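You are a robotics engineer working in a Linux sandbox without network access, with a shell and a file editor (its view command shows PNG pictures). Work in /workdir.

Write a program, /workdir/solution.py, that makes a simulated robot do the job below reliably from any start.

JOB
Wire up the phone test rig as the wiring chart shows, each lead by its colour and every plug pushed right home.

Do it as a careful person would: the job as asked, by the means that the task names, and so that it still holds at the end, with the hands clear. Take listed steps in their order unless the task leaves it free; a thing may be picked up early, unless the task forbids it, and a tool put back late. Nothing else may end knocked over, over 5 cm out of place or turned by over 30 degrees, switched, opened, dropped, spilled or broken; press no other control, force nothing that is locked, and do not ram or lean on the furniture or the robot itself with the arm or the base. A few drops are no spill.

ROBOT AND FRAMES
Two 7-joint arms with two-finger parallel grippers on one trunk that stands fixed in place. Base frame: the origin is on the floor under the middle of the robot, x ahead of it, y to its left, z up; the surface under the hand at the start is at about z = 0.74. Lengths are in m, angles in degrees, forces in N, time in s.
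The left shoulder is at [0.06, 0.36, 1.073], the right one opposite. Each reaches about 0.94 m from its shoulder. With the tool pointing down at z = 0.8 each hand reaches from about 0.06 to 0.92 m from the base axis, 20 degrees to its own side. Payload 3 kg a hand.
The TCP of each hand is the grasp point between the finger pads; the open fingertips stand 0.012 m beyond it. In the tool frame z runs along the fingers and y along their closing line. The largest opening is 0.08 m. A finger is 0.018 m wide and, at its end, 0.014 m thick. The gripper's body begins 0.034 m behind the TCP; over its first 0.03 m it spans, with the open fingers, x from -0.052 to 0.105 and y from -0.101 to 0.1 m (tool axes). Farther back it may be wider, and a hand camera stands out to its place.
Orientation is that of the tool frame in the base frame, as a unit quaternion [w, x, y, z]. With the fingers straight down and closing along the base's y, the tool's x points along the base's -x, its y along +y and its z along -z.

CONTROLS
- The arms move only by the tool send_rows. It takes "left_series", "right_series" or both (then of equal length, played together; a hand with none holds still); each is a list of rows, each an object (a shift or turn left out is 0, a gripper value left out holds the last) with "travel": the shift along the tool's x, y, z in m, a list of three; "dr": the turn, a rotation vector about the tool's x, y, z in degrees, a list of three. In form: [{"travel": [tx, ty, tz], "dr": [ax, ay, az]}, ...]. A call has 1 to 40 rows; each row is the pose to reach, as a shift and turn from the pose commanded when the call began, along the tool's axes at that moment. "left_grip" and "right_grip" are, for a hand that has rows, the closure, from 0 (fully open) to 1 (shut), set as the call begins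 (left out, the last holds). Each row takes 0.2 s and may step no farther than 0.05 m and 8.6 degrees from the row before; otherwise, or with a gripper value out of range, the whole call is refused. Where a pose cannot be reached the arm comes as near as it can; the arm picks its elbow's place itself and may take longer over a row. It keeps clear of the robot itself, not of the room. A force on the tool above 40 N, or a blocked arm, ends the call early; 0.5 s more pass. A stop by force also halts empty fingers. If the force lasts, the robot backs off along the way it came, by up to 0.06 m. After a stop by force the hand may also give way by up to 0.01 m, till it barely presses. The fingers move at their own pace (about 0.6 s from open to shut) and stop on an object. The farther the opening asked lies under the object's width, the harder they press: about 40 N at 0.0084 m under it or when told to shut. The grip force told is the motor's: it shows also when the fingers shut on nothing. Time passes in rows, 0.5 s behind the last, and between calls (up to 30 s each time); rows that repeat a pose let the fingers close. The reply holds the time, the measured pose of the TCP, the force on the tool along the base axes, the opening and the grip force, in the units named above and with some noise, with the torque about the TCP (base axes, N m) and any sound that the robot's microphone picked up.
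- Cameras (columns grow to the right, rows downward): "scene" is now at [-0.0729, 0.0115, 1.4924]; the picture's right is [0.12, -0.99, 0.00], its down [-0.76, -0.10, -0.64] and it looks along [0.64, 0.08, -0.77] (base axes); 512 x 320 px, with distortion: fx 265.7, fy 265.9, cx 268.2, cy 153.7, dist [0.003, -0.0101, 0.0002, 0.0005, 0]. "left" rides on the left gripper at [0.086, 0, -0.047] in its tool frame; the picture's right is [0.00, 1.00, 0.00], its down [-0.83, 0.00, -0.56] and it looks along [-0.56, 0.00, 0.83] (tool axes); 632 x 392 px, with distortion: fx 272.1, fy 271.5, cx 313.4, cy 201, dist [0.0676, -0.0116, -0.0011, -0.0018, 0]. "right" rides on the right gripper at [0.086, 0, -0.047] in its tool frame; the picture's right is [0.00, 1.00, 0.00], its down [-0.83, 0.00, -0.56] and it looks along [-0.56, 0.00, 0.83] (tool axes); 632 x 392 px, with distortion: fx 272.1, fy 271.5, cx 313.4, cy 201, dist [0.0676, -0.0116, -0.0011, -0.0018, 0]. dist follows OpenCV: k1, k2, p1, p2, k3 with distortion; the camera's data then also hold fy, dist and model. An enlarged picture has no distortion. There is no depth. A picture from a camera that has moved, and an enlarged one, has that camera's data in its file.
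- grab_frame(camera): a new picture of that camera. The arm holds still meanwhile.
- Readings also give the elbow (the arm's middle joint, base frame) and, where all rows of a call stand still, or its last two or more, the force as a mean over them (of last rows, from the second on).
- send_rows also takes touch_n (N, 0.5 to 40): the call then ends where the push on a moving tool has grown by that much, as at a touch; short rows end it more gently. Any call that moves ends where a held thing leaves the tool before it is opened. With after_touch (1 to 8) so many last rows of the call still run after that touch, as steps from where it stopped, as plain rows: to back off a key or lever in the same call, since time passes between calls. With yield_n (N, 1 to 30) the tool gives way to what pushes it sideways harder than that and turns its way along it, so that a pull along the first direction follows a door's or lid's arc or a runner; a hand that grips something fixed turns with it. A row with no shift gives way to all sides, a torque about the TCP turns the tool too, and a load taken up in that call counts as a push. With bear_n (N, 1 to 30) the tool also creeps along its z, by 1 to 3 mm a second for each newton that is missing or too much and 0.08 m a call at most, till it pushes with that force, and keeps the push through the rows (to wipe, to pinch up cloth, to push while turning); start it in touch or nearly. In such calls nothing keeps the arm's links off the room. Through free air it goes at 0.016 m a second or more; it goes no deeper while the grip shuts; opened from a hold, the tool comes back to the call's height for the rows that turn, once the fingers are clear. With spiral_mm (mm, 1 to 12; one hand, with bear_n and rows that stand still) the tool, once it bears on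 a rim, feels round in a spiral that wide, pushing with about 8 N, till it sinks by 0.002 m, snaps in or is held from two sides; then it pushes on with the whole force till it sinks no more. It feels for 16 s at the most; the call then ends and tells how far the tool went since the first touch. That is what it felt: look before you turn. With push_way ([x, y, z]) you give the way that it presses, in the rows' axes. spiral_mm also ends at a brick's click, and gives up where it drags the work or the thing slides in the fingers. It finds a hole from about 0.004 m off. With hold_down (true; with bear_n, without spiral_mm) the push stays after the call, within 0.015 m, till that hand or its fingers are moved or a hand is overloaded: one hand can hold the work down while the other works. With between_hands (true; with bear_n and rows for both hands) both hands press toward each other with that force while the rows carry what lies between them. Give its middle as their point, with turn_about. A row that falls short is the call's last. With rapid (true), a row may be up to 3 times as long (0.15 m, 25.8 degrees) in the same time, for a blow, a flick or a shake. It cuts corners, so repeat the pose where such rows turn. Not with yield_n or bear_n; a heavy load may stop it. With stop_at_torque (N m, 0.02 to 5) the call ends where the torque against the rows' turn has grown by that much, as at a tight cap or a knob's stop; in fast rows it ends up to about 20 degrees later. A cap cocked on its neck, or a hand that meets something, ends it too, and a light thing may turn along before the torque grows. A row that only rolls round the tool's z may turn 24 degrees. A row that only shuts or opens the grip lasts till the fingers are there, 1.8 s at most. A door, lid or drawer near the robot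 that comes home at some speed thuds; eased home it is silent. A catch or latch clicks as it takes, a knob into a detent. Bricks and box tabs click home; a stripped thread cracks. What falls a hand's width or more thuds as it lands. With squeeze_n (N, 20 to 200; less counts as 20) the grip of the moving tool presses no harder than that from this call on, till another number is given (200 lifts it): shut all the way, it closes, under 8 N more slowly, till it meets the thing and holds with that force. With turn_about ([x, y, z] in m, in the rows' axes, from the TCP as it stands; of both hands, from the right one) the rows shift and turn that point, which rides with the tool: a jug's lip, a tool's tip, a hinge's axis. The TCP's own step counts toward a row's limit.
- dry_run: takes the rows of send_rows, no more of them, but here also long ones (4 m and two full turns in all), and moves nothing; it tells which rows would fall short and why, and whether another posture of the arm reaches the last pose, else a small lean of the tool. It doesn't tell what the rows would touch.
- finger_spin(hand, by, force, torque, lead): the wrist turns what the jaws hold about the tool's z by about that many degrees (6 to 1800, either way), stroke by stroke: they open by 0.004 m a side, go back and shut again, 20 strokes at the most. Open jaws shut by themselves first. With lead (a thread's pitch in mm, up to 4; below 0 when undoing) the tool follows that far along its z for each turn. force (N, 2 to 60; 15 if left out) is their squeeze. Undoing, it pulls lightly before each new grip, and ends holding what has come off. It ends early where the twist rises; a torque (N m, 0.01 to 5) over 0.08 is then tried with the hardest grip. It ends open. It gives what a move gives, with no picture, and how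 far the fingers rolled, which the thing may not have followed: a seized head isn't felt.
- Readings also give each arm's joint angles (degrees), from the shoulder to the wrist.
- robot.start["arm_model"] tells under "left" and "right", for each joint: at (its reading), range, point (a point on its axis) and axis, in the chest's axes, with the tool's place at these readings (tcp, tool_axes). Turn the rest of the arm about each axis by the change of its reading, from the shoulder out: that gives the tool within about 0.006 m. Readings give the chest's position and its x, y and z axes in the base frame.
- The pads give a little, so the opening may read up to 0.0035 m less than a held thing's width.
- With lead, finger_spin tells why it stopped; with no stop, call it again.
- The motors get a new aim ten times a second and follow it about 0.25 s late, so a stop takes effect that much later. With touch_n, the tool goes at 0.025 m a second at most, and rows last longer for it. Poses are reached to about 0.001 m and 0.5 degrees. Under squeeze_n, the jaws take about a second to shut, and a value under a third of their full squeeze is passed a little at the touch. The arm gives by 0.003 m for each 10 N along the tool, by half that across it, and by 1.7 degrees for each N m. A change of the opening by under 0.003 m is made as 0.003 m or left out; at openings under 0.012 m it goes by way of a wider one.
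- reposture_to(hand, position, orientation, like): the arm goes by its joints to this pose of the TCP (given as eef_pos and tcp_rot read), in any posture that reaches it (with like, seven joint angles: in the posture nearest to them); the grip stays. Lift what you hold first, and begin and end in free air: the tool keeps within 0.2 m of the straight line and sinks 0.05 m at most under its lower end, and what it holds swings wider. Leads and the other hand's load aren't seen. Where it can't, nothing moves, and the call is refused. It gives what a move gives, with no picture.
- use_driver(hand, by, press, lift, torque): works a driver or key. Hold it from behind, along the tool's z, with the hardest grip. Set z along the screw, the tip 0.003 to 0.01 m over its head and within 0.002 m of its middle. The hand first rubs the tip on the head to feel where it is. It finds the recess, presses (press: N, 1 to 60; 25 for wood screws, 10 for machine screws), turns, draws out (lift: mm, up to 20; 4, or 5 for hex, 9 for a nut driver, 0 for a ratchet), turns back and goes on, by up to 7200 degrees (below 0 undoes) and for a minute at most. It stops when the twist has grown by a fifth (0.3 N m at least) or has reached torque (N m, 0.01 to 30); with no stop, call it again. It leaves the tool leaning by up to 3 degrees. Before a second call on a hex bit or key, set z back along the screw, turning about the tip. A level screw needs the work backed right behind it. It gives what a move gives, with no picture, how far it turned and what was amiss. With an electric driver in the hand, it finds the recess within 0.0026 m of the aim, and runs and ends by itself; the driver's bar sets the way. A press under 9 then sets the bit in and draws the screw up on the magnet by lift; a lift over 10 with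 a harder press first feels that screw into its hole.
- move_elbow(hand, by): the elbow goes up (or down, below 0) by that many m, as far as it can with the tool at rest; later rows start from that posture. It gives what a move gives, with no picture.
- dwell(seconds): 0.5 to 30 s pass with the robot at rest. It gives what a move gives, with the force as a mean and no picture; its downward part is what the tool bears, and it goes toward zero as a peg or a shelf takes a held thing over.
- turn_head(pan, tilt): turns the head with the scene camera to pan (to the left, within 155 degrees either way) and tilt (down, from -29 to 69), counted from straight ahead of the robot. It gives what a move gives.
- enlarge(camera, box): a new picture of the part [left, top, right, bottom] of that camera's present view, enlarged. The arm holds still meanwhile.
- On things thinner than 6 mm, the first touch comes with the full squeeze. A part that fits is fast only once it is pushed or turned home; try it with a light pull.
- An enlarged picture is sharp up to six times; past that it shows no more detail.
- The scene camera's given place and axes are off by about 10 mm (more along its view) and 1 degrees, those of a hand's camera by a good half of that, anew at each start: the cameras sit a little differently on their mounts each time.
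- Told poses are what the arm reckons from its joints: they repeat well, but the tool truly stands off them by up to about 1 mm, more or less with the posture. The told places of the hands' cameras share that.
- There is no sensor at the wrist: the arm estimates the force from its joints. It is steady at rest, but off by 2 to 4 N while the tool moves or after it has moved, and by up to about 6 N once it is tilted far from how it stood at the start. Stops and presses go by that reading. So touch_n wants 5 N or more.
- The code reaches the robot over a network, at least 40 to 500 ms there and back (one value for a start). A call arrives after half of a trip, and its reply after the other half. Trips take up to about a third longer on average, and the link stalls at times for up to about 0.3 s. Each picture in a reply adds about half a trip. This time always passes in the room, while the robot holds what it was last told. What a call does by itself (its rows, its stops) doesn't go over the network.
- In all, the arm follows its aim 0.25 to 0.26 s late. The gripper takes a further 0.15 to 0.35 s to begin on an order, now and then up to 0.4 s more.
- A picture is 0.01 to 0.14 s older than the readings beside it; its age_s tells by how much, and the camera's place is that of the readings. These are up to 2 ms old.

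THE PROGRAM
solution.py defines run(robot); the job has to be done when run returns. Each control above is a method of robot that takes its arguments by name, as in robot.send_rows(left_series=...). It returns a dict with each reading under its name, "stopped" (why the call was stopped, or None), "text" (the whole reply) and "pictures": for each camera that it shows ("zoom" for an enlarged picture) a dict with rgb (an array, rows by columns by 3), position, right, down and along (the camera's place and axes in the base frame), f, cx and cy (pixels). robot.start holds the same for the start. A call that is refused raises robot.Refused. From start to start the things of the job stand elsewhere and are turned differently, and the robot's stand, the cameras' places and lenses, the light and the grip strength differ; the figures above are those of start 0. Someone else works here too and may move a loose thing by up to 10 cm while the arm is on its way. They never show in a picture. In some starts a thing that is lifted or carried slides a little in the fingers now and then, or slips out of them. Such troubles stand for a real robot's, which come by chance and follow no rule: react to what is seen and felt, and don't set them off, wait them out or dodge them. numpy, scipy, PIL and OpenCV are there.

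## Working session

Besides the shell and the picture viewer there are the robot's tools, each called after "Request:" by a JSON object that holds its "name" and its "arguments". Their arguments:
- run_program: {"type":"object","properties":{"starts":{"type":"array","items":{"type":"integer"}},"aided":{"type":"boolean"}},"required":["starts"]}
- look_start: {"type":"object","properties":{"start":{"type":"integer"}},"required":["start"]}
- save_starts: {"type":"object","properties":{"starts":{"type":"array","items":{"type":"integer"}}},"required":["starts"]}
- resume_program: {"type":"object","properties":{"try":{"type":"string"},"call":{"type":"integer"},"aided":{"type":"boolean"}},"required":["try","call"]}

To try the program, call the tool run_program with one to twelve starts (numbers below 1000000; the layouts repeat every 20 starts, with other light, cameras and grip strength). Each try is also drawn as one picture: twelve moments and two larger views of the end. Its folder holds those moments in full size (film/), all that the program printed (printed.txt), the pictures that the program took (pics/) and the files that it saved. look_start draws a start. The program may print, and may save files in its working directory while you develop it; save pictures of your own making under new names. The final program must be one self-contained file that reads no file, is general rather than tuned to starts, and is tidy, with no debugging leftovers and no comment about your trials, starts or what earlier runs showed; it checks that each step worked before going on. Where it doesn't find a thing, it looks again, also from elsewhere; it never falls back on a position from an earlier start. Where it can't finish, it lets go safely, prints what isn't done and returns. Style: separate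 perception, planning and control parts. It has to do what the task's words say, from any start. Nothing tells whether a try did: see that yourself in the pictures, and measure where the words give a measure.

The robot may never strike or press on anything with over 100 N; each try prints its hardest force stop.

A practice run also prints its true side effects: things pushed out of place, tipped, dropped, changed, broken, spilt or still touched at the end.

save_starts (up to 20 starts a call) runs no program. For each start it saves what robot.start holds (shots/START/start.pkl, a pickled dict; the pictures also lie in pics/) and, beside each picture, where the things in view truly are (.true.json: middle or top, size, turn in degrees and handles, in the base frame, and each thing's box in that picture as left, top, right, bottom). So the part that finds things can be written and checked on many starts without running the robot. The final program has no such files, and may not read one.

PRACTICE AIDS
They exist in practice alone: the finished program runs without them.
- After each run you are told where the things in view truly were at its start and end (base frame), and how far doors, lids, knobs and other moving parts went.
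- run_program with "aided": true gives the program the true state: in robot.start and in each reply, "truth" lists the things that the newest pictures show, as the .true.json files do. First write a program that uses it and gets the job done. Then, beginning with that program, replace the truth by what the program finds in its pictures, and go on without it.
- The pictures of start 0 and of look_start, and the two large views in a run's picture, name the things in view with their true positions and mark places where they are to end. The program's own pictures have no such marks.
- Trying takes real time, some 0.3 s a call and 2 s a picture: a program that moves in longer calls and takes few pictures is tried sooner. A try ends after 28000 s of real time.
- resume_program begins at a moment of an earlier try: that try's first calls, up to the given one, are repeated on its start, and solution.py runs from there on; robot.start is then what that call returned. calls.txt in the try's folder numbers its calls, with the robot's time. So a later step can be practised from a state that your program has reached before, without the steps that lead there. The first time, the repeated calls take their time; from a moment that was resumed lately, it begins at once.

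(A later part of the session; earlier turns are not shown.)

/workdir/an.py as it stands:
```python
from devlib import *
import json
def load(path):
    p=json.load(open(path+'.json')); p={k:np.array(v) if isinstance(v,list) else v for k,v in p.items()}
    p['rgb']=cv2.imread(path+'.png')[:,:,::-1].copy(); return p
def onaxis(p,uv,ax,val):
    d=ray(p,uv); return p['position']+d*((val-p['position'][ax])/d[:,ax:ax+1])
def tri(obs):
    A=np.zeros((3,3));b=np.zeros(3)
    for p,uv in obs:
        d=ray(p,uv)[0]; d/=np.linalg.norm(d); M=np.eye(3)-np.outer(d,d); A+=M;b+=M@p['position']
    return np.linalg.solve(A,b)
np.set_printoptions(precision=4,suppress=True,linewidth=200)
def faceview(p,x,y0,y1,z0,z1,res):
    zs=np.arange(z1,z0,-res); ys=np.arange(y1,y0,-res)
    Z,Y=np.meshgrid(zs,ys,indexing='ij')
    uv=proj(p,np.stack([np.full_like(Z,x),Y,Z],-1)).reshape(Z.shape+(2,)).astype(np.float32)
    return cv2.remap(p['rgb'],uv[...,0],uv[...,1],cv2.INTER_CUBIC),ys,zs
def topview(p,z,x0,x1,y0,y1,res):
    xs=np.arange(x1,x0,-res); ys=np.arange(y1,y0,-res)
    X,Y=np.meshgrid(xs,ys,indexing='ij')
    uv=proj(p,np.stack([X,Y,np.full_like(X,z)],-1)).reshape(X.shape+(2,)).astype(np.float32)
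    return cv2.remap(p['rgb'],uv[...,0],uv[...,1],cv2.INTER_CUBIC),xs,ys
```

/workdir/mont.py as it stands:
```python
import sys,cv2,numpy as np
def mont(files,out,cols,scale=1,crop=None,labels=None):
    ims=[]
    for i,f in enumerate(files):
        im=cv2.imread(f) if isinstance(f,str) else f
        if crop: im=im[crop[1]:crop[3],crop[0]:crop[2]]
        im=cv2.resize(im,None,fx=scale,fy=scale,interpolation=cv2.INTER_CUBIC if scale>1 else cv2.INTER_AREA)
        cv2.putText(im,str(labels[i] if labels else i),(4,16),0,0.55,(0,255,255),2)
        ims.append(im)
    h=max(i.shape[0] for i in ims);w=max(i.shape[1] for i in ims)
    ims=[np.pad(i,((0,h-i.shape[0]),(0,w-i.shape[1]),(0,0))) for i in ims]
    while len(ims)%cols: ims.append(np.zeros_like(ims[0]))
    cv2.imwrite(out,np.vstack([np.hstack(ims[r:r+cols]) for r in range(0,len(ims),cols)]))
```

Request:
{"name": "run_program", "arguments": {"starts": [1,0,3,4,10,17], "aided": true}}

```text
start 1: the program ran to its end; ended at 42 s after 34 calls; force stops 0; side effects: none; picture: runs/004_start1/film.png
truly, at the start (base frame, m): blue lead middle [0.532, 0.383, 0.742]; blue phone plug middle [0.637, 0.42, 0.744], turned -85.0 degrees; blue usb plug middle [0.641, 0.364, 0.744], turned -85.0 degrees; red lead middle [0.532, 0.165, 0.742]; red banana plug middle [0.643, 0.138, 0.745], turned -118.0 degrees; red banana plug middle [0.617, 0.088, 0.745], turned -118.0 degrees; black lead middle [0.505, 0.28, 0.742]; black banana plug middle [0.616, 0.252, 0.745], turned -119.0 degrees; black banana plug middle [0.59, 0.203, 0.745], turned -119.0 degrees; white lead middle [0.54, -0.012, 0.742]; white usb plug middle [0.64, 0.037, 0.744], turned -79.0 degrees; white phone plug middle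 [0.65, -0.018, 0.744], turned -79.0 degrees; yellow lead middle [0.489, -0.142, 0.743]; yellow usb plug middle [0.594, -0.173, 0.745], turned -120.0 degrees; yellow power plug middle [0.571, -0.222, 0.745], turned -121.0 degrees; green lead middle [0.545, -0.115, 0.743]
truly, at the end (base frame, m): blue lead middle [0.532, 0.383, 0.742]; blue phone plug middle [0.637, 0.42, 0.744], turned -85.0 degrees; blue usb plug middle [0.641, 0.364, 0.744], turned -85.0 degrees; red lead middle [0.532, 0.165, 0.742]; red banana plug middle [0.643, 0.138, 0.745], turned -118.0 degrees; red banana plug middle [0.617, 0.088, 0.745], turned -118.0 degrees; black lead middle [0.505, 0.28, 0.742]; black banana plug middle [0.616, 0.252, 0.745], turned -119.0 degrees; black banana plug middle [0.59, 0.203, 0.745], turned -119.0 degrees; white lead middle [0.54, -0.012, 0.742]; white usb plug middle [0.64, 0.037, 0.744], turned -79.0 degrees; white phone plug middle [0.65, -0.018, 0.744], turned -79.0 degrees; yellow lead middle [0.489, -0.142, 0.743]; yellow usb plug middle [0.594, -0.173, 0.745], turned -120.0 degrees; yellow power plug middle [0.571, -0.222, 0.745], turned -121.0 degrees; green lead middle [0.545, -0.115, 0.743]
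[0.72084155 0.08203357 0.775     ]
right move [ 0.4  -0.5   1.05] err [ 0.1  0.1 -0.2] [ 0.2 -0.1  0. ] F [1.9, 1.8, 0.4] gap 0.0799 None t 2.9
left move [0.4  0.5  1.05] err [-0.6 -0.1 -0.3] [-0.2  0.1 -0.1] F [-1.5, -2.1, 3.6] gap 0.0799 None t 4.7
left move [0.5969 0.268  0.9868] err [ 0.6 -0.1 -0.2] [0.4 0.1 0.3] F [-1.6, 0.6, 1.5] gap 0.0799 None t 7.6
left move [0.6397 0.237  0.8893] err [0.6 0.2 0.1] [-0.1 -0.   0.1] F [-1.1, -0.7, 2.4] gap 0.0799 None t 10.0
left move [0.6605 0.1948 0.8715] err [-0.2  0.4  0.7] [ 0.2 -0.3 -0.1] F [-2.0, 1.8, 1.3] gap 0.0799 None t 12.3
left move [0.6948 0.237  0.8936] err [ 0.1 -0.7 -0.3] [-0.5  0.2 -0.1] F [-2.4, 0.8, 1.0] gap 0.0799 None t 14.6
left move [0.6605 0.2793 0.8715] err [-0.6  0.6 -0.3] [ 0.2 -0.2  0. ] F [-0.7, -2.3, 4.7] gap 0.0799 None t 16.9
left move [0.6247 0.237  0.8791] err [ 0.5  0.7 -0.6] [0.2 0.1 0.2] F [0.5, -2.4, 2.8] gap 0.0799 None t 18.9
left move [0.6188 0.502  0.9764] err [ 0.9 -0.2  0.4] [-0.5  0.3 -0.5] F [-1.2, -1.1, 1.8] gap 0.0799 None t 21.5
left move [0.4  0.5  1.05] err [-0.5 -1.6 -1.7] [ 0.6 -0.6  0.1] F [1.9, 0.8, 3.7] gap 0.0799 None t 23.5
right move [ 0.5969 -0.098   0.9868] err [-0.6 -0.5 -0.1] [-0.   0.1 -0.2] F [0.3, 0.2, 1.1] gap 0.0799 None t 26.6
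right move [ 0.6397 -0.068   0.8893] err [ 0.7 -0.2  0.9] [ 0.3 -0.   0.1] F [1.5, -0.1, 2.0] gap 0.0799 None t 28.9
right move [ 0.6605 -0.1102  0.8715] err [-1.   0.6  0.3] [-0.4 -0.4  0.2] F [1.6, 1.4, 2.3] gap 0.0799 None t 31.1
right move [ 0.6948 -0.068   0.8936] err [ 0.4 -0.4 -0.4] [ 0.2  0.3 -0.2] F [0.9, 0.3, 0.9] gap 0.0799 None t 33.4
right move [ 0.6605 -0.0257  0.8715] err [ 0.5 -0.1  0.4] [ 0.1 -0.2  0.3] F [0.7, -0.8, 0.7] gap 0.0799 None t 35.7
right move [ 0.6247 -0.068   0.8791] err [ 0.1 -0.4 -0.3] [-0.3  0.1  0. ] F [1.7, -0.9, 0.3] gap 0.0799 None t 37.7
right move [ 0.4  -0.5   1.05] err [0.5 1.1 0.4] [0.1 0.1 0.1] F [0.1, -0.1, 0.4] gap 0.0799 None t 42.0

start 0: the program ran to its end; ended at 40 s after 34 calls; force stops 0; side effects: none; picture: runs/004_start0/film.png
truly, at the start (base frame, m): blue lead middle [0.577, 0.336, 0.742]; blue phone plug middle [0.681, 0.297, 0.744], turned -125.0 degrees; blue usb plug middle [0.649, 0.251, 0.744], turned -125.0 degrees; red lead middle [0.539, 0.069, 0.742]; red banana plug middle [0.653, 0.059, 0.745], turned -110.0 degrees; red banana plug middle [0.634, 0.006, 0.745], turned -108.0 degrees; black lead middle [0.521, 0.089, 0.745]; black banana plug middle [0.6, 0.174, 0.745], turned -54.0 degrees; black banana plug middle [0.628, 0.127, 0.746], turned -54.0 degrees; white lead middle [0.538, -0.062, 0.742]; white usb plug middle [0.648, -0.044, 0.744], turned -96.0 degrees; white phone plug middle [0.642, -0.1, 0.744], turned -96.0 degrees; yellow lead middle [0.405, -0.211, 0.742]; yellow usb plug middle [0.517, -0.206, 0.744], turned -102.0 degrees; yellow power plug middle [0.506, -0.261, 0.745], turned -102.0 degrees; green lead middle [0.522, -0.215, 0.743]
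truly, at the end (base frame, m): blue lead middle [0.577, 0.336, 0.742]; blue phone plug middle [0.681, 0.297, 0.744], turned -125.0 degrees; blue usb plug middle [0.649, 0.251, 0.744], turned -125.0 degrees; red lead middle [0.539, 0.069, 0.742]; red banana plug middle [0.653, 0.059, 0.745], turned -110.0 degrees; red banana plug middle [0.634, 0.006, 0.745], turned -108.0 degrees; black lead middle [0.521, 0.089, 0.745]; black banana plug middle [0.6, 0.174, 0.745], turned -54.0 degrees; black banana plug middle [0.628, 0.127, 0.746], turned -54.0 degrees; white lead middle [0.538, -0.062, 0.742]; white usb plug middle [0.648, -0.044, 0.744], turned -96.0 degrees; white phone plug middle [0.642, -0.1, 0.744], turned -96.0 degrees; yellow lead middle [0.405, -0.211, 0.742]; yellow usb plug middle [0.517, -0.206, 0.744], turned -102.0 degrees; yellow power plug middle [0.506, -0.261, 0.745], turned -102.0 degrees; green lead middle [0.522, -0.215, 0.743]
[ 0.695 -0.029  0.775]
right move [ 0.4  -0.5   1.05] err [-0.6  0.4  0.1] [ 0.1 -0.2  0.2] F [-0.5, 0.7, -0.1] gap 0.08 None t 2.1
left move [0.4  0.5  1.05] err [-0.6 -0.5  0.6] [-0.2  0.  -0.2] F [-0.2, -1.5, 0.7] gap 0.08 None t 4.3
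left move [0.5711 0.157  0.9868] err [ 1.6  0.7 -2.1] [0.4 0.2 0.3] F [-1.9, 0.8, -0.8] gap 0.08 None t 7.3
left move [0.6138 0.126  0.8893] err [1.  0.  1.1] [ 0.1 -0.   0.4] F [-0.7, -1.5, 2.0] gap 0.08 None t 9.5
left move [0.6346 0.0837 0.8715] err [-0.   0.2  0.4] [-0.5  0.  -0.2] F [0.7, -0.6, 2.8] gap 0.08 None t 11.7
left move [0.669  0.126  0.8936] err [-0.7 -0.4 -0.6] [ 0.2 -0.1 -0.1] F [-0.9, 0.2, 0.1] gap 0.08 None t 14.0
left move [0.6346 0.1683 0.8715] err [ 0.3 -0.5  0.1] [ 0.  0. -0.] F [-1.1, -2.4, 1.8] gap 0.08 None t 16.2
left move [0.5988 0.126  0.8791] err [ 0.7 -0.1  0.1] [ 0.   0.1 -0.1] F [0.5, -1.6, 2.6] gap 0.08 None t 18.2
left move [0.593  0.391  0.9764] err [-1.5  0.3  0.4] [ 0.1 -0.1 -0.1] F [-1.3, -0.6, 1.0] gap 0.08 None t 20.7
left move [0.4  0.5  1.05] err [-0.4 -0.1 -1.8] [ 0.1 -0.5  0.2] F [-0.9, -0.6, 0.1] gap 0.08 None t 22.7
right move [ 0.5711 -0.209   0.9868] err [0.9 0.1 0. ] [-0.1 -0.2 -0.1] F [-0.7, 0.3, -1.0] gap 0.08 None t 25.1
right move [ 0.6138 -0.179   0.8893] err [-0.8  0.4  0.2] [ 0.2 -0.   0. ] F [-0.5, 0.8, -2.2] gap 0.08 None t 27.4
right move [ 0.6346 -0.2213  0.8715] err [ 0.5 -1.  -0.1] [-0.1  0.1  0.2] F [0.7, 0.2, -1.4] gap 0.08 None t 29.5
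right move [ 0.669  -0.179   0.8936] err [ 0.   0.  -0.2] [-0.2  0.  -0.2] F [2.2, 1.3, -2.2] gap 0.08 None t 31.8
right move [ 0.6346 -0.1367  0.8715] err [ 0.6 -0.8  0.7] [ 0.3 -0.  -0.2] F [0.8, -0.2, -1.9] gap 0.08 None t 34.0
right move [ 0.5988 -0.179   0.8791] err [ 0.6  0.8 -0.1] [-0.1  0.2 -0. ] F [1.0, 1.0, -3.3] gap 0.08 None t 36.6
right move [ 0.4  -0.5   1.05] err [ 0.1 -0.5 -0.3] [ 0.3 -0.3  0.3] F [1.6, 1.5, -2.1] gap 0.08 None t 40.2

start 3: the program ran to its end; ended at 47 s after 34 calls; force stops 0; side effects: none; picture: runs/004_start3/film.png
truly, at the start (base frame, m): blue lead middle [0.448, 0.308, 0.742]; blue phone plug middle [0.556, 0.28, 0.744], turned -119.0 degrees; blue usb plug middle [0.529, 0.231, 0.744], turned -119.0 degrees; red lead middle [0.462, 0.082, 0.742]; red banana plug middle [0.578, 0.074, 0.745], turned -112.0 degrees; red banana plug middle [0.556, 0.022, 0.745], turned -112.0 degrees; black lead middle [0.415, 0.184, 0.742]; black banana plug middle [0.526, 0.156, 0.745], turned -118.0 degrees; black banana plug middle [0.5, 0.107, 0.745], turned -118.0 degrees; white lead middle [0.446, -0.195, 0.742]; white usb plug middle [0.523, -0.118, 0.744], turned -64.0 degrees; white phone plug middle [0.555, -0.165, 0.744], turned -60.0 degrees; yellow lead middle [0.36, -0.321, 0.742]; yellow usb plug middle [0.471, -0.307, 0.744], turned -97.0 degrees; yellow power plug middle [0.464, -0.362, 0.745], turned -97.0 degrees; green lead middle [0.385, -0.226, 0.743]
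truly, at the end (base frame, m): blue lead middle [0.448, 0.308, 0.742]; blue phone plug middle [0.556, 0.28, 0.744], turned -119.0 degrees; blue usb plug middle [0.529, 0.231, 0.744], turned -119.0 degrees; red lead middle [0.462, 0.082, 0.742]; red banana plug middle [0.578, 0.074, 0.745], turned -112.0 degrees; black lead middle [0.415, 0.184, 0.742]; black banana plug middle [0.526, 0.156, 0.745], turned -118.0 degrees; black banana plug middle [0.5, 0.107, 0.745], turned -118.0 degrees; white lead middle [0.446, -0.195, 0.742]; white usb plug middle [0.523, -0.118, 0.744], turned -64.0 degrees; white phone plug middle [0.555, -0.165, 0.744], turned -60.0 degrees; yellow lead middle [0.36, -0.321, 0.742]; yellow usb plug middle [0.471, -0.307, 0.744], turned -97.0 degrees; yellow power plug middle [0.464, -0.362, 0.745], turned -97.0 degrees; green lead middle [0.385, -0.226, 0.743]; green audio plug middle [0.497, -0.186, 0.746], turned -78.0 degrees
[ 0.611      -0.01999994  0.775     ]
right move [ 0.4  -0.5   1.05] err [-0.9 -0.1  0.7] [ 0.1  0.  -0.1] F [3.0, 2.2, -0.6] gap 0.0799 None t 2.4
left move [0.4  0.5  1.05] err [-1.2  0.3 -0.4] [-0.1 -0.1 -0.1] F [0.6, -0.4, -0.3] gap 0.0799 None t 4.9
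left move [0.4871 0.166  0.9868] err [ 2.  -0.2 -0.1] [0.4 0.2 0.1] F [-0.4, 1.4, 0.0] gap 0.0799 None t 8.1
left move [0.5298 0.135  0.8893] err [-0.5 -0.1  0.8] [ 0.  -0.  -0.1] F [-0.3, -2.2, 0.7] gap 0.0799 None t 10.5
left move [0.5506 0.0927 0.8715] err [ 0.1  0.4 -0.5] [-0.2 -0.   0.2] F [-2.9, -1.0, -0.6] gap 0.0799 None t 13.0
left move [0.585  0.135  0.8936] err [ 0.9 -0.7  0.6] [-0.3  0.  -0.2] F [-1.8, -0.3, 0.3] gap 0.0799 None t 15.4
left move [0.5506 0.1773 0.8715] err [-0.4  0.3 -0.8] [ 0.4 -0.1  0. ] F [-0.5, -1.9, 2.7] gap 0.0799 None t 17.9
left move [0.5148 0.135  0.8791] err [-0.1  0.4  0.8] [-0.4  0.   0.1] F [1.3, -2.2, 0.2] gap 0.0799 None t 20.0
left move [0.509  0.4    0.9764] err [ 0.3 -0.5  1.4] [0.3 0.1 0.1] F [-0.6, -1.3, 1.1] gap 0.0799 None t 23.2
left move [0.4  0.5  1.05] err [-0.2 -0.2 -0.6] [ 0.1 -0.1  0. ] F [-1.3, -0.6, -1.3] gap 0.0799 None t 25.2
right move [ 0.4871 -0.2     0.9868] err [-0.7 -0.9 -0.2] [ 0.  -0.   0.2] F [-0.9, 2.2, 0.0] gap 0.0799 None t 28.3
right move [ 0.5298 -0.17    0.8893] err [ 0.3  0.3 -0.1] [-0.1  0.2 -0. ] F [0.4, 1.4, 1.5] gap 0.0799 None t 31.4
right move [ 0.5506 -0.2123  0.8715] err [-0.7  1.2 -0. ] [ 0.1 -0.3  0.1] F [0.6, 0.6, 0.7] gap 0.0799 None t 33.9
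right move [ 0.585  -0.17    0.8936] err [ 0.9 -1.   0.6] [ 0.1  0.3 -0.2] F [0.8, 0.6, 0.2] gap 0.0799 None t 36.3
right move [ 0.5506 -0.1277  0.8715] err [-0.1  0.5 -0.4] [-0.  -0.4  0.2] F [1.3, -0.2, 0.1] gap 0.0799 None t 38.8
right move [ 0.5148 -0.17    0.8791] err [-0.  -0.5 -0. ] [-0.1  0.2 -0. ] F [0.7, 2.3, -0.7] gap 0.0799 None t 43.2
right move [ 0.4  -0.5   1.05] err [-0.7  0.7  0.1] [ 0.3 -0.2 -0.1] F [1.4, 3.4, -0.5] gap 0.0799 None t 46.9

start 4: the program ran to its end; ended at 43 s after 34 calls; force stops 0; side effects: none; picture: runs/004_start4/film.png
truly, at the start (base frame, m): blue lead middle [0.492, 0.331, 0.742]; blue phone plug middle [0.599, 0.36, 0.744], turned -89.0 degrees; blue usb plug middle [0.6, 0.304, 0.744], turned -89.0 degrees; red lead middle [0.407, 0.077, 0.742]; red banana plug middle [0.519, 0.101, 0.745], turned -92.0 degrees; red banana plug middle [0.517, 0.045, 0.745], turned -92.0 degrees; black lead middle [0.434, 0.232, 0.742]; black banana plug middle [0.549, 0.233, 0.745], turned -104.0 degrees; black banana plug middle [0.536, 0.179, 0.745], turned -104.0 degrees; white lead middle [0.539, 0.036, 0.742]; white usb plug middle [0.614, 0.105, 0.744], turned -119.0 degrees; white phone plug middle [0.587, 0.056, 0.744], turned -119.0 degrees; yellow lead middle [0.389, -0.221, 0.742]; yellow usb plug middle [0.477, -0.153, 0.744], turned -67.0 degrees; yellow power plug middle [0.5, -0.204, 0.745], turned -67.0 degrees; green lead middle [0.518, -0.226, 0.743]
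truly, at the end (base frame, m): blue lead middle [0.492, 0.331, 0.742]; blue phone plug middle [0.599, 0.36, 0.744], turned -89.0 degrees; blue usb plug middle [0.6, 0.304, 0.744], turned -89.0 degrees; red lead middle [0.407, 0.077, 0.742]; black lead middle [0.434, 0.232, 0.742]; black banana plug middle [0.549, 0.233, 0.745], turned -104.0 degrees; black banana plug middle [0.536, 0.179, 0.745], turned -104.0 degrees; white lead middle [0.539, 0.036, 0.742]; white usb plug middle [0.614, 0.105, 0.744], turned -119.0 degrees; yellow lead middle [0.389, -0.221, 0.742]; yellow usb plug middle [0.477, -0.153, 0.744], turned -67.0 degrees; yellow power plug middle [0.5, -0.204, 0.745], turned -67.0 degrees; green lead middle [0.518, -0.226, 0.743]; green audio plug middle [0.59, -0.14, 0.745], turned -54.0 degrees; green audio plug middle [0.623, -0.186, 0.745], turned -54.0 degrees; address label middle [0.586, 0.495, 0.815], turned -90.0 degrees
[0.62947287 0.01215527 0.775     ]
right move [ 0.4  -0.5   1.05] err [ 0.2  0.7 -0.4] [0. 0. 0.] F [-1.1, 0.9, 0.1] gap 0.0799 None t 3.2
left move [0.4  0.5  1.05] err [-0.1  0.1 -0.2] [-0.1 -0.1  0. ] F [1.9, -2.9, -0.6] gap 0.0799 None t 5.0
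left move [0.5055 0.1982 0.9868] err [-0.3 -0.6 -0.8] [0.1 0.1 0.1] F [-2.2, -0.9, -0.4] gap 0.0799 None t 7.8
left move [0.5483 0.1672 0.8893] err [0.6 0.5 0.9] [ 0.  -0.  -0.2] F [1.8, -2.6, 0.3] gap 0.0799 None t 9.8
left move [0.5691 0.1249 0.8715] err [-0.9 -0.1 -0.5] [0.2 0.1 0.2] F [3.1, -2.5, -1.5] gap 0.0799 None t 11.8
left move [0.6035 0.1672 0.8936] err [0.5 0.1 0.5] [-0.5  0.1 -0.3] F [-0.3, -1.7, -0.3] gap 0.0799 None t 13.8
left move [0.5691 0.2094 0.8715] err [ 0.1 -0.4 -0. ] [ 0.4 -0.4  0.1] F [0.5, -4.0, 0.4] gap 0.0799 None t 15.9
left move [0.5333 0.1672 0.8791] err [ 0.3  0.6 -0.3] [-0.1  0.3  0.2] F [0.5, -3.0, -0.5] gap 0.0799 None t 17.7
left move [0.5275 0.4322 0.9764] err [-0.3 -0.7 -0.3] [ 0.  -0.1  0. ] F [1.8, -1.7, 1.4] gap 0.0799 None t 21.6
left move [0.4  0.5  1.05] err [0.6 0.7 0.5] [ 0.  -0.1  0. ] F [0.2, -3.1, -0.5] gap 0.0799 None t 24.0
right move [ 0.5055 -0.1678  0.9868] err [-1.  -1.6  0.1] [-0.2 -0.2 -0.1] F [2.4, -0.2, 1.8] gap 0.0799 None t 27.2
right move [ 0.5483 -0.1378  0.8893] err [-0.5  1.  -0.6] [0.2 0.3 0. ] F [0.0, 2.5, -0.2] gap 0.0799 None t 30.0
right move [ 0.5691 -0.1801  0.8715] err [0.3 0.9 0.7] [-0.  -0.1  0.1] F [-0.6, 0.1, -0.5] gap 0.0799 None t 31.9
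right move [ 0.6035 -0.1378  0.8936] err [-0.1 -0.8 -0.7] [ 0.  -0.2 -0.5] F [-0.1, -0.3, 1.1] gap 0.0799 None t 34.1
right move [ 0.5691 -0.0956  0.8715] err [-0.  -1.   0.4] [ 0.3 -0.   0.4] F [-1.8, 0.5, 0.8] gap 0.0799 None t 36.1
right move [ 0.5333 -0.1378  0.8791] err [-0.8  1.5 -0.1] [-0.2  0.1  0.2] F [-2.1, 1.5, 1.4] gap 0.0799 None t 39.7
right move [ 0.4  -0.5   1.05] err [-1.1  0.1  0.6] [ 0.2 -0.1 -0.2] F [-0.6, 0.8, -0.9] gap 0.0799 None t 43.0

start 10: the program ran to its end; ended at 64 s after 34 calls; force stops 0; side effects: none; picture: runs/004_start10/film.png
truly, at the start (base frame, m): blue lead middle [0.376, 0.188, 0.742]; blue phone plug middle [0.486, 0.204, 0.744], turned -96.0 degrees; blue usb plug middle [0.48, 0.149, 0.744], turned -96.0 degrees; red lead middle [0.415, -0.139, 0.743]; red banana plug middle [0.498, -0.061, 0.745], turned -66.0 degrees; red banana plug middle [0.526, -0.11, 0.745], turned -61.0 degrees; black lead middle [0.411, 0.079, 0.742]; black banana plug middle [0.525, 0.091, 0.745], turned -98.0 degrees; black banana plug middle [0.517, 0.036, 0.745], turned -98.0 degrees; white lead middle [0.334, -0.164, 0.743]; white usb plug middle [0.439, -0.128, 0.745], turned -86.0 degrees; white phone plug middle [0.442, -0.175, 0.745], turned -82.0 degrees; yellow lead middle [0.439, -0.399, 0.743]; yellow usb plug middle [0.545, -0.401, 0.744], turned -105.0 degrees; yellow power plug middle [0.541, -0.458, 0.745], turned -108.0 degrees; green lead middle [0.398, -0.334, 0.743]
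truly, at the end (base frame, m): blue lead middle [0.376, 0.188, 0.742]; blue phone plug middle [0.486, 0.204, 0.744], turned -96.0 degrees; blue usb plug middle [0.48, 0.149, 0.744], turned -96.0 degrees; red lead middle [0.415, -0.139, 0.743]; red banana plug middle [0.498, -0.061, 0.745], turned -66.0 degrees; red banana plug middle [0.526, -0.11, 0.745], turned -61.0 degrees; black lead middle [0.411, 0.079, 0.742]; black banana plug middle [0.525, 0.091, 0.745], turned -98.0 degrees; black banana plug middle [0.517, 0.036, 0.745], turned -98.0 degrees; white lead middle [0.334, -0.164, 0.743]; white usb plug middle [0.439, -0.128, 0.745], turned -86.0 degrees; white phone plug middle [0.442, -0.175, 0.745], turned -82.0 degrees; yellow lead middle [0.439, -0.399, 0.743]; yellow usb plug middle [0.545, -0.401, 0.744], turned -105.0 degrees; yellow power plug middle [0.541, -0.458, 0.745], turned -108.0 degrees; green lead middle [0.398, -0.334, 0.743]
[ 0.62895044 -0.15057599  0.775     ]
right move [ 0.4  -0.5   1.05] err [ 0.5  0.  -0.6] [ 0.1 -0.1  0. ] F [0.7, -0.1, 1.4] gap 0.0801 None t 1.9
left move [0.4  0.5  1.05] err [ 0.5 -0.9 -0.6] [0. 0. 0.] F [-1.9, 0.8, -1.2] gap 0.0801 None t 6.2
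left move [0.505  0.0354 0.9868] err [-0.4  1.2  1.1] [ 0. -0.  0.] F [1.4, 0.8, 0.2] gap 0.0801 None t 12.3
left move [0.5478 0.0044 0.8893] err [-0.4 -0.1 -0.5] [-0.2 -0.  -0.2] F [-0.1, 0.3, 0.4] gap 0.0801 None t 15.7
left move [ 0.5686 -0.0378  0.8715] err [-0.6  0.  -0.4] [0.2 0.1 0.4] F [0.3, 0.7, -0.2] gap 0.0801 None t 19.5
left move [0.603  0.0044 0.8936] err [1.4 0.1 0.5] [-0.3  0.1 -0.2] F [0.8, 1.2, 1.5] gap 0.0801 None t 22.9
left move [0.5686 0.0467 0.8715] err [-0.9 -0.6  0.6] [ 0.3 -0.3  0.1] F [0.1, 1.7, 0.0] gap 0.0801 None t 26.3
left move [0.5328 0.0044 0.8791] err [0.8 1.1 0.4] [-0.1  0.  -0. ] F [2.5, 1.5, -0.1] gap 0.0801 None t 29.5
left move [0.527  0.2694 0.9764] err [-1.1 -0.9  0.1] [ 0.   0.  -0.2] F [0.9, -0.1, 0.9] gap 0.0801 None t 33.2
left move [0.4  0.5  1.05] err [ 1.7 -1.   0.5] [ 0.1  0.  -0.1] F [1.2, 0.6, -0.4] gap 0.0801 None t 37.2
right move [ 0.505  -0.3306  0.9868] err [-1.3 -1.5  1.2] [0.  0.1 0.1] F [0.4, 0.1, 1.5] gap 0.0801 None t 40.3
right move [ 0.5478 -0.3006  0.8893] err [ 1.1  1.  -1.2] [-0.2  0.1 -0.4] F [2.0, -0.1, 1.5] gap 0.0801 None t 44.4
right move [ 0.5686 -0.3428  0.8715] err [ 0.8 -0.1  0.7] [-0.  -0.1  0.3] F [0.7, -0.5, 1.7] gap 0.0801 None t 48.3
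right move [ 0.603  -0.3006  0.8936] err [-0.1 -0.8  0.2] [ 0.   0.2 -0.2] F [0.5, 0.1, 0.5] gap 0.0801 None t 51.8
right move [ 0.5686 -0.2583  0.8715] err [ 0.2  1.1 -0. ] [-0.1 -0.5  0.2] F [1.2, -0.8, 0.5] gap 0.0801 None t 55.0
right move [ 0.5328 -0.3006  0.8791] err [-0.7  0.1 -0.6] [0.4 0.2 0. ] F [2.3, 0.3, 1.4] gap 0.0801 None t 58.7
right move [ 0.4  -0.5   1.05] err [1.2 0.  0.2] [-0.2 -0.1 -0.1] F [1.0, -0.1, 1.7] gap 0.0801 None t 63.8

start 17: the program ran to its end; ended at 45 s after 34 calls; force stops 0; side effects: none; picture: runs/004_start17/film.png
truly, at the start (base frame, m): blue lead middle [0.535, 0.28, 0.742]; blue phone plug middle [0.646, 0.284, 0.744], turned -103.0 degrees; blue usb plug middle [0.634, 0.229, 0.744], turned -103.0 degrees; red lead middle [0.435, -0.016, 0.742]; red banana plug middle [0.541, 0.028, 0.745], turned -82.0 degrees; red banana plug middle [0.549, -0.028, 0.745], turned -82.0 degrees; black lead middle [0.439, 0.083, 0.742]; black banana plug middle [0.539, 0.14, 0.745], turned -74.0 degrees; black banana plug middle [0.554, 0.086, 0.745], turned -74.0 degrees; white lead middle [0.377, -0.104, 0.742]; white usb plug middle [0.486, -0.082, 0.744], turned -93.0 degrees; white phone plug middle [0.482, -0.138, 0.744], turned -93.0 degrees; yellow lead middle [0.352, -0.377, 0.742]; yellow usb plug middle [0.454, -0.331, 0.744], turned -80.0 degrees; green lead middle [0.487, -0.295, 0.742]; green audio plug middle [0.597, -0.28, 0.745], turned -90.0 degrees
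truly, at the end (base frame, m): blue lead middle [0.535, 0.28, 0.742]; blue phone plug middle [0.646, 0.284, 0.744], turned -103.0 degrees; blue usb plug middle [0.634, 0.229, 0.744], turned -103.0 degrees; red lead middle [0.435, -0.016, 0.742]; red banana plug middle [0.541, 0.028, 0.745], turned -82.0 degrees; red banana plug middle [0.549, -0.028, 0.745], turned -82.0 degrees; black lead middle [0.439, 0.083, 0.742]; black banana plug middle [0.539, 0.14, 0.745], turned -74.0 degrees; black banana plug middle [0.554, 0.086, 0.745], turned -74.0 degrees; white lead middle [0.377, -0.104, 0.742]; white usb plug middle [0.486, -0.082, 0.744], turned -93.0 degrees; white phone plug middle [0.482, -0.138, 0.744], turned -93.0 degrees; yellow lead middle [0.352, -0.377, 0.742]; yellow usb plug middle [0.454, -0.331, 0.744], turned -80.0 degrees; yellow power plug middle [0.464, -0.386, 0.745], turned -80.0 degrees; green lead middle [0.487, -0.295, 0.742]
[ 0.66005719 -0.10777069  0.775     ]
right move [ 0.4  -0.5   1.05] err [-0.4  0.3 -0.4] [ 0.1 -0.1  0. ] F [0.8, 0.6, 0.1] gap 0.0801 None t 2.2
left move [0.4  0.5  1.05] err [-0.4  0.4 -0.4] [-0.2 -0.1 -0.1] F [0.5, 0.7, -0.3] gap 0.0801 None t 4.6
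left move [0.5361 0.0782 0.9868] err [ 1.   1.1 -1.4] [0.4 0.1 0.1] F [-1.4, 0.3, 2.1] gap 0.0801 None t 8.6
left move [0.5789 0.0472 0.8893] err [-0.5 -1.4  0. ] [-0.1  0.1  0.1] F [0.5, -0.5, -0.7] gap 0.0801 None t 11.4
left move [0.5997 0.005  0.8715] err [ 0.9  0.4 -0.3] [-0.1 -0.1  0.3] F [-0.8, 0.8, -1.2] gap 0.0801 None t 13.4
left move [0.6341 0.0472 0.8936] err [-0.2 -0.2  0.3] [-0.1  0.  -0.6] F [-0.2, 1.1, 0.6] gap 0.0801 None t 15.6
left move [0.5997 0.0895 0.8715] err [-0.3 -0.1 -0. ] [ 0.4 -0.1  0. ] F [0.3, 0.4, -0.6] gap 0.0801 None t 18.0
left move [0.5639 0.0472 0.8791] err [ 0.5 -0.3  0.4] [-0.   0.4  0.1] F [0.3, 0.0, -2.2] gap 0.0801 None t 20.0
left move [0.5581 0.3122 0.9764] err [-0.3 -0.2 -0.6] [ 0.  -0.1  0.1] F [0.5, 1.3, 1.1] gap 0.0801 None t 23.1
left move [0.4  0.5  1.05] err [-0.4  0.  -0.2] [ 0.  -0.5  0.2] F [-0.1, 1.0, 0.6] gap 0.0801 None t 25.2
right move [ 0.5361 -0.2878  0.9868] err [ 0.2 -0.8  0.7] [-0.1 -0.  -0.1] F [0.4, -0.3, 1.2] gap 0.0801 None t 27.9
right move [ 0.5789 -0.2578  0.8893] err [-0.1  0.9 -0.4] [-0.1 -0.  -0.2] F [-0.1, -1.4, 0.5] gap 0.0801 None t 30.8
right move [ 0.5997 -0.3     0.8715] err [0.5 0.5 0.8] [0.2 0.1 0.6] F [-0.4, -0.2, 1.5] gap 0.0801 None t 32.8
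right move [ 0.6341 -0.2578  0.8936] err [ 0.  -0.4 -0.4] [-0.1  0.  -0.1] F [-1.2, -0.3, 1.3] gap 0.0801 None t 35.0
right move [ 0.5997 -0.2155  0.8715] err [0.4 0.  0.5] [ 0.1 -0.4 -0. ] F [-2.8, 0.5, 1.1] gap 0.0801 None t 37.1
right move [ 0.5639 -0.2578  0.8791] err [-0.6  1.2 -0.3] [ 0.   0.1 -0.4] F [-0.8, 1.1, -1.0] gap 0.0801 None t 42.1
right move [ 0.4  -0.5   1.05] err [ 1.7 -1.1  0.9] [ 0.1 -0.1  0.5] F [-0.7, 0.2, 0.5] gap 0.0801 None t 44.6
```

```bash
cd /workdir; ls runs; python3 -c "
from an import *
from mont import mont
L=pickle.load(open('runs/004_start17/log.pkl','rb'))
print([(l['cam'],l['tag'],l['pic']['f']) for l in L])
ims=[l['pic']['rgb'][:,:,::-1].copy() for l in L]
mont([ims[i] for i in [1,2,4,5,6,7,8,9,10,12,13,16]],'tmp/a.png',3,0.9)
"
```

```text
002_start1
003_start1
004_start0
004_start1
004_start10
004_start17
004_start3
004_start4
[('scene', 'scene', 223.3), ('scene', 'chart', 556.7), ('left', 'top', 272.1), ('left', 'wide', 272.1), ('left', 'cal', 409.5), ('left', 'cal', 409.5), ('left', 'cal', 409.5), ('left', 'cal', 409.5), ('left', 'cal', 409.5), ('left', 'printer', 272.1), ('right', 'top', 272.1), ('right', 'wide', 272.1), ('right', 'cal', 409.5), ('right', 'cal', 409.5), ('right', 'cal', 409.5), ('right', 'cal', 409.5), ('right', 'cal', 409.5)]
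```

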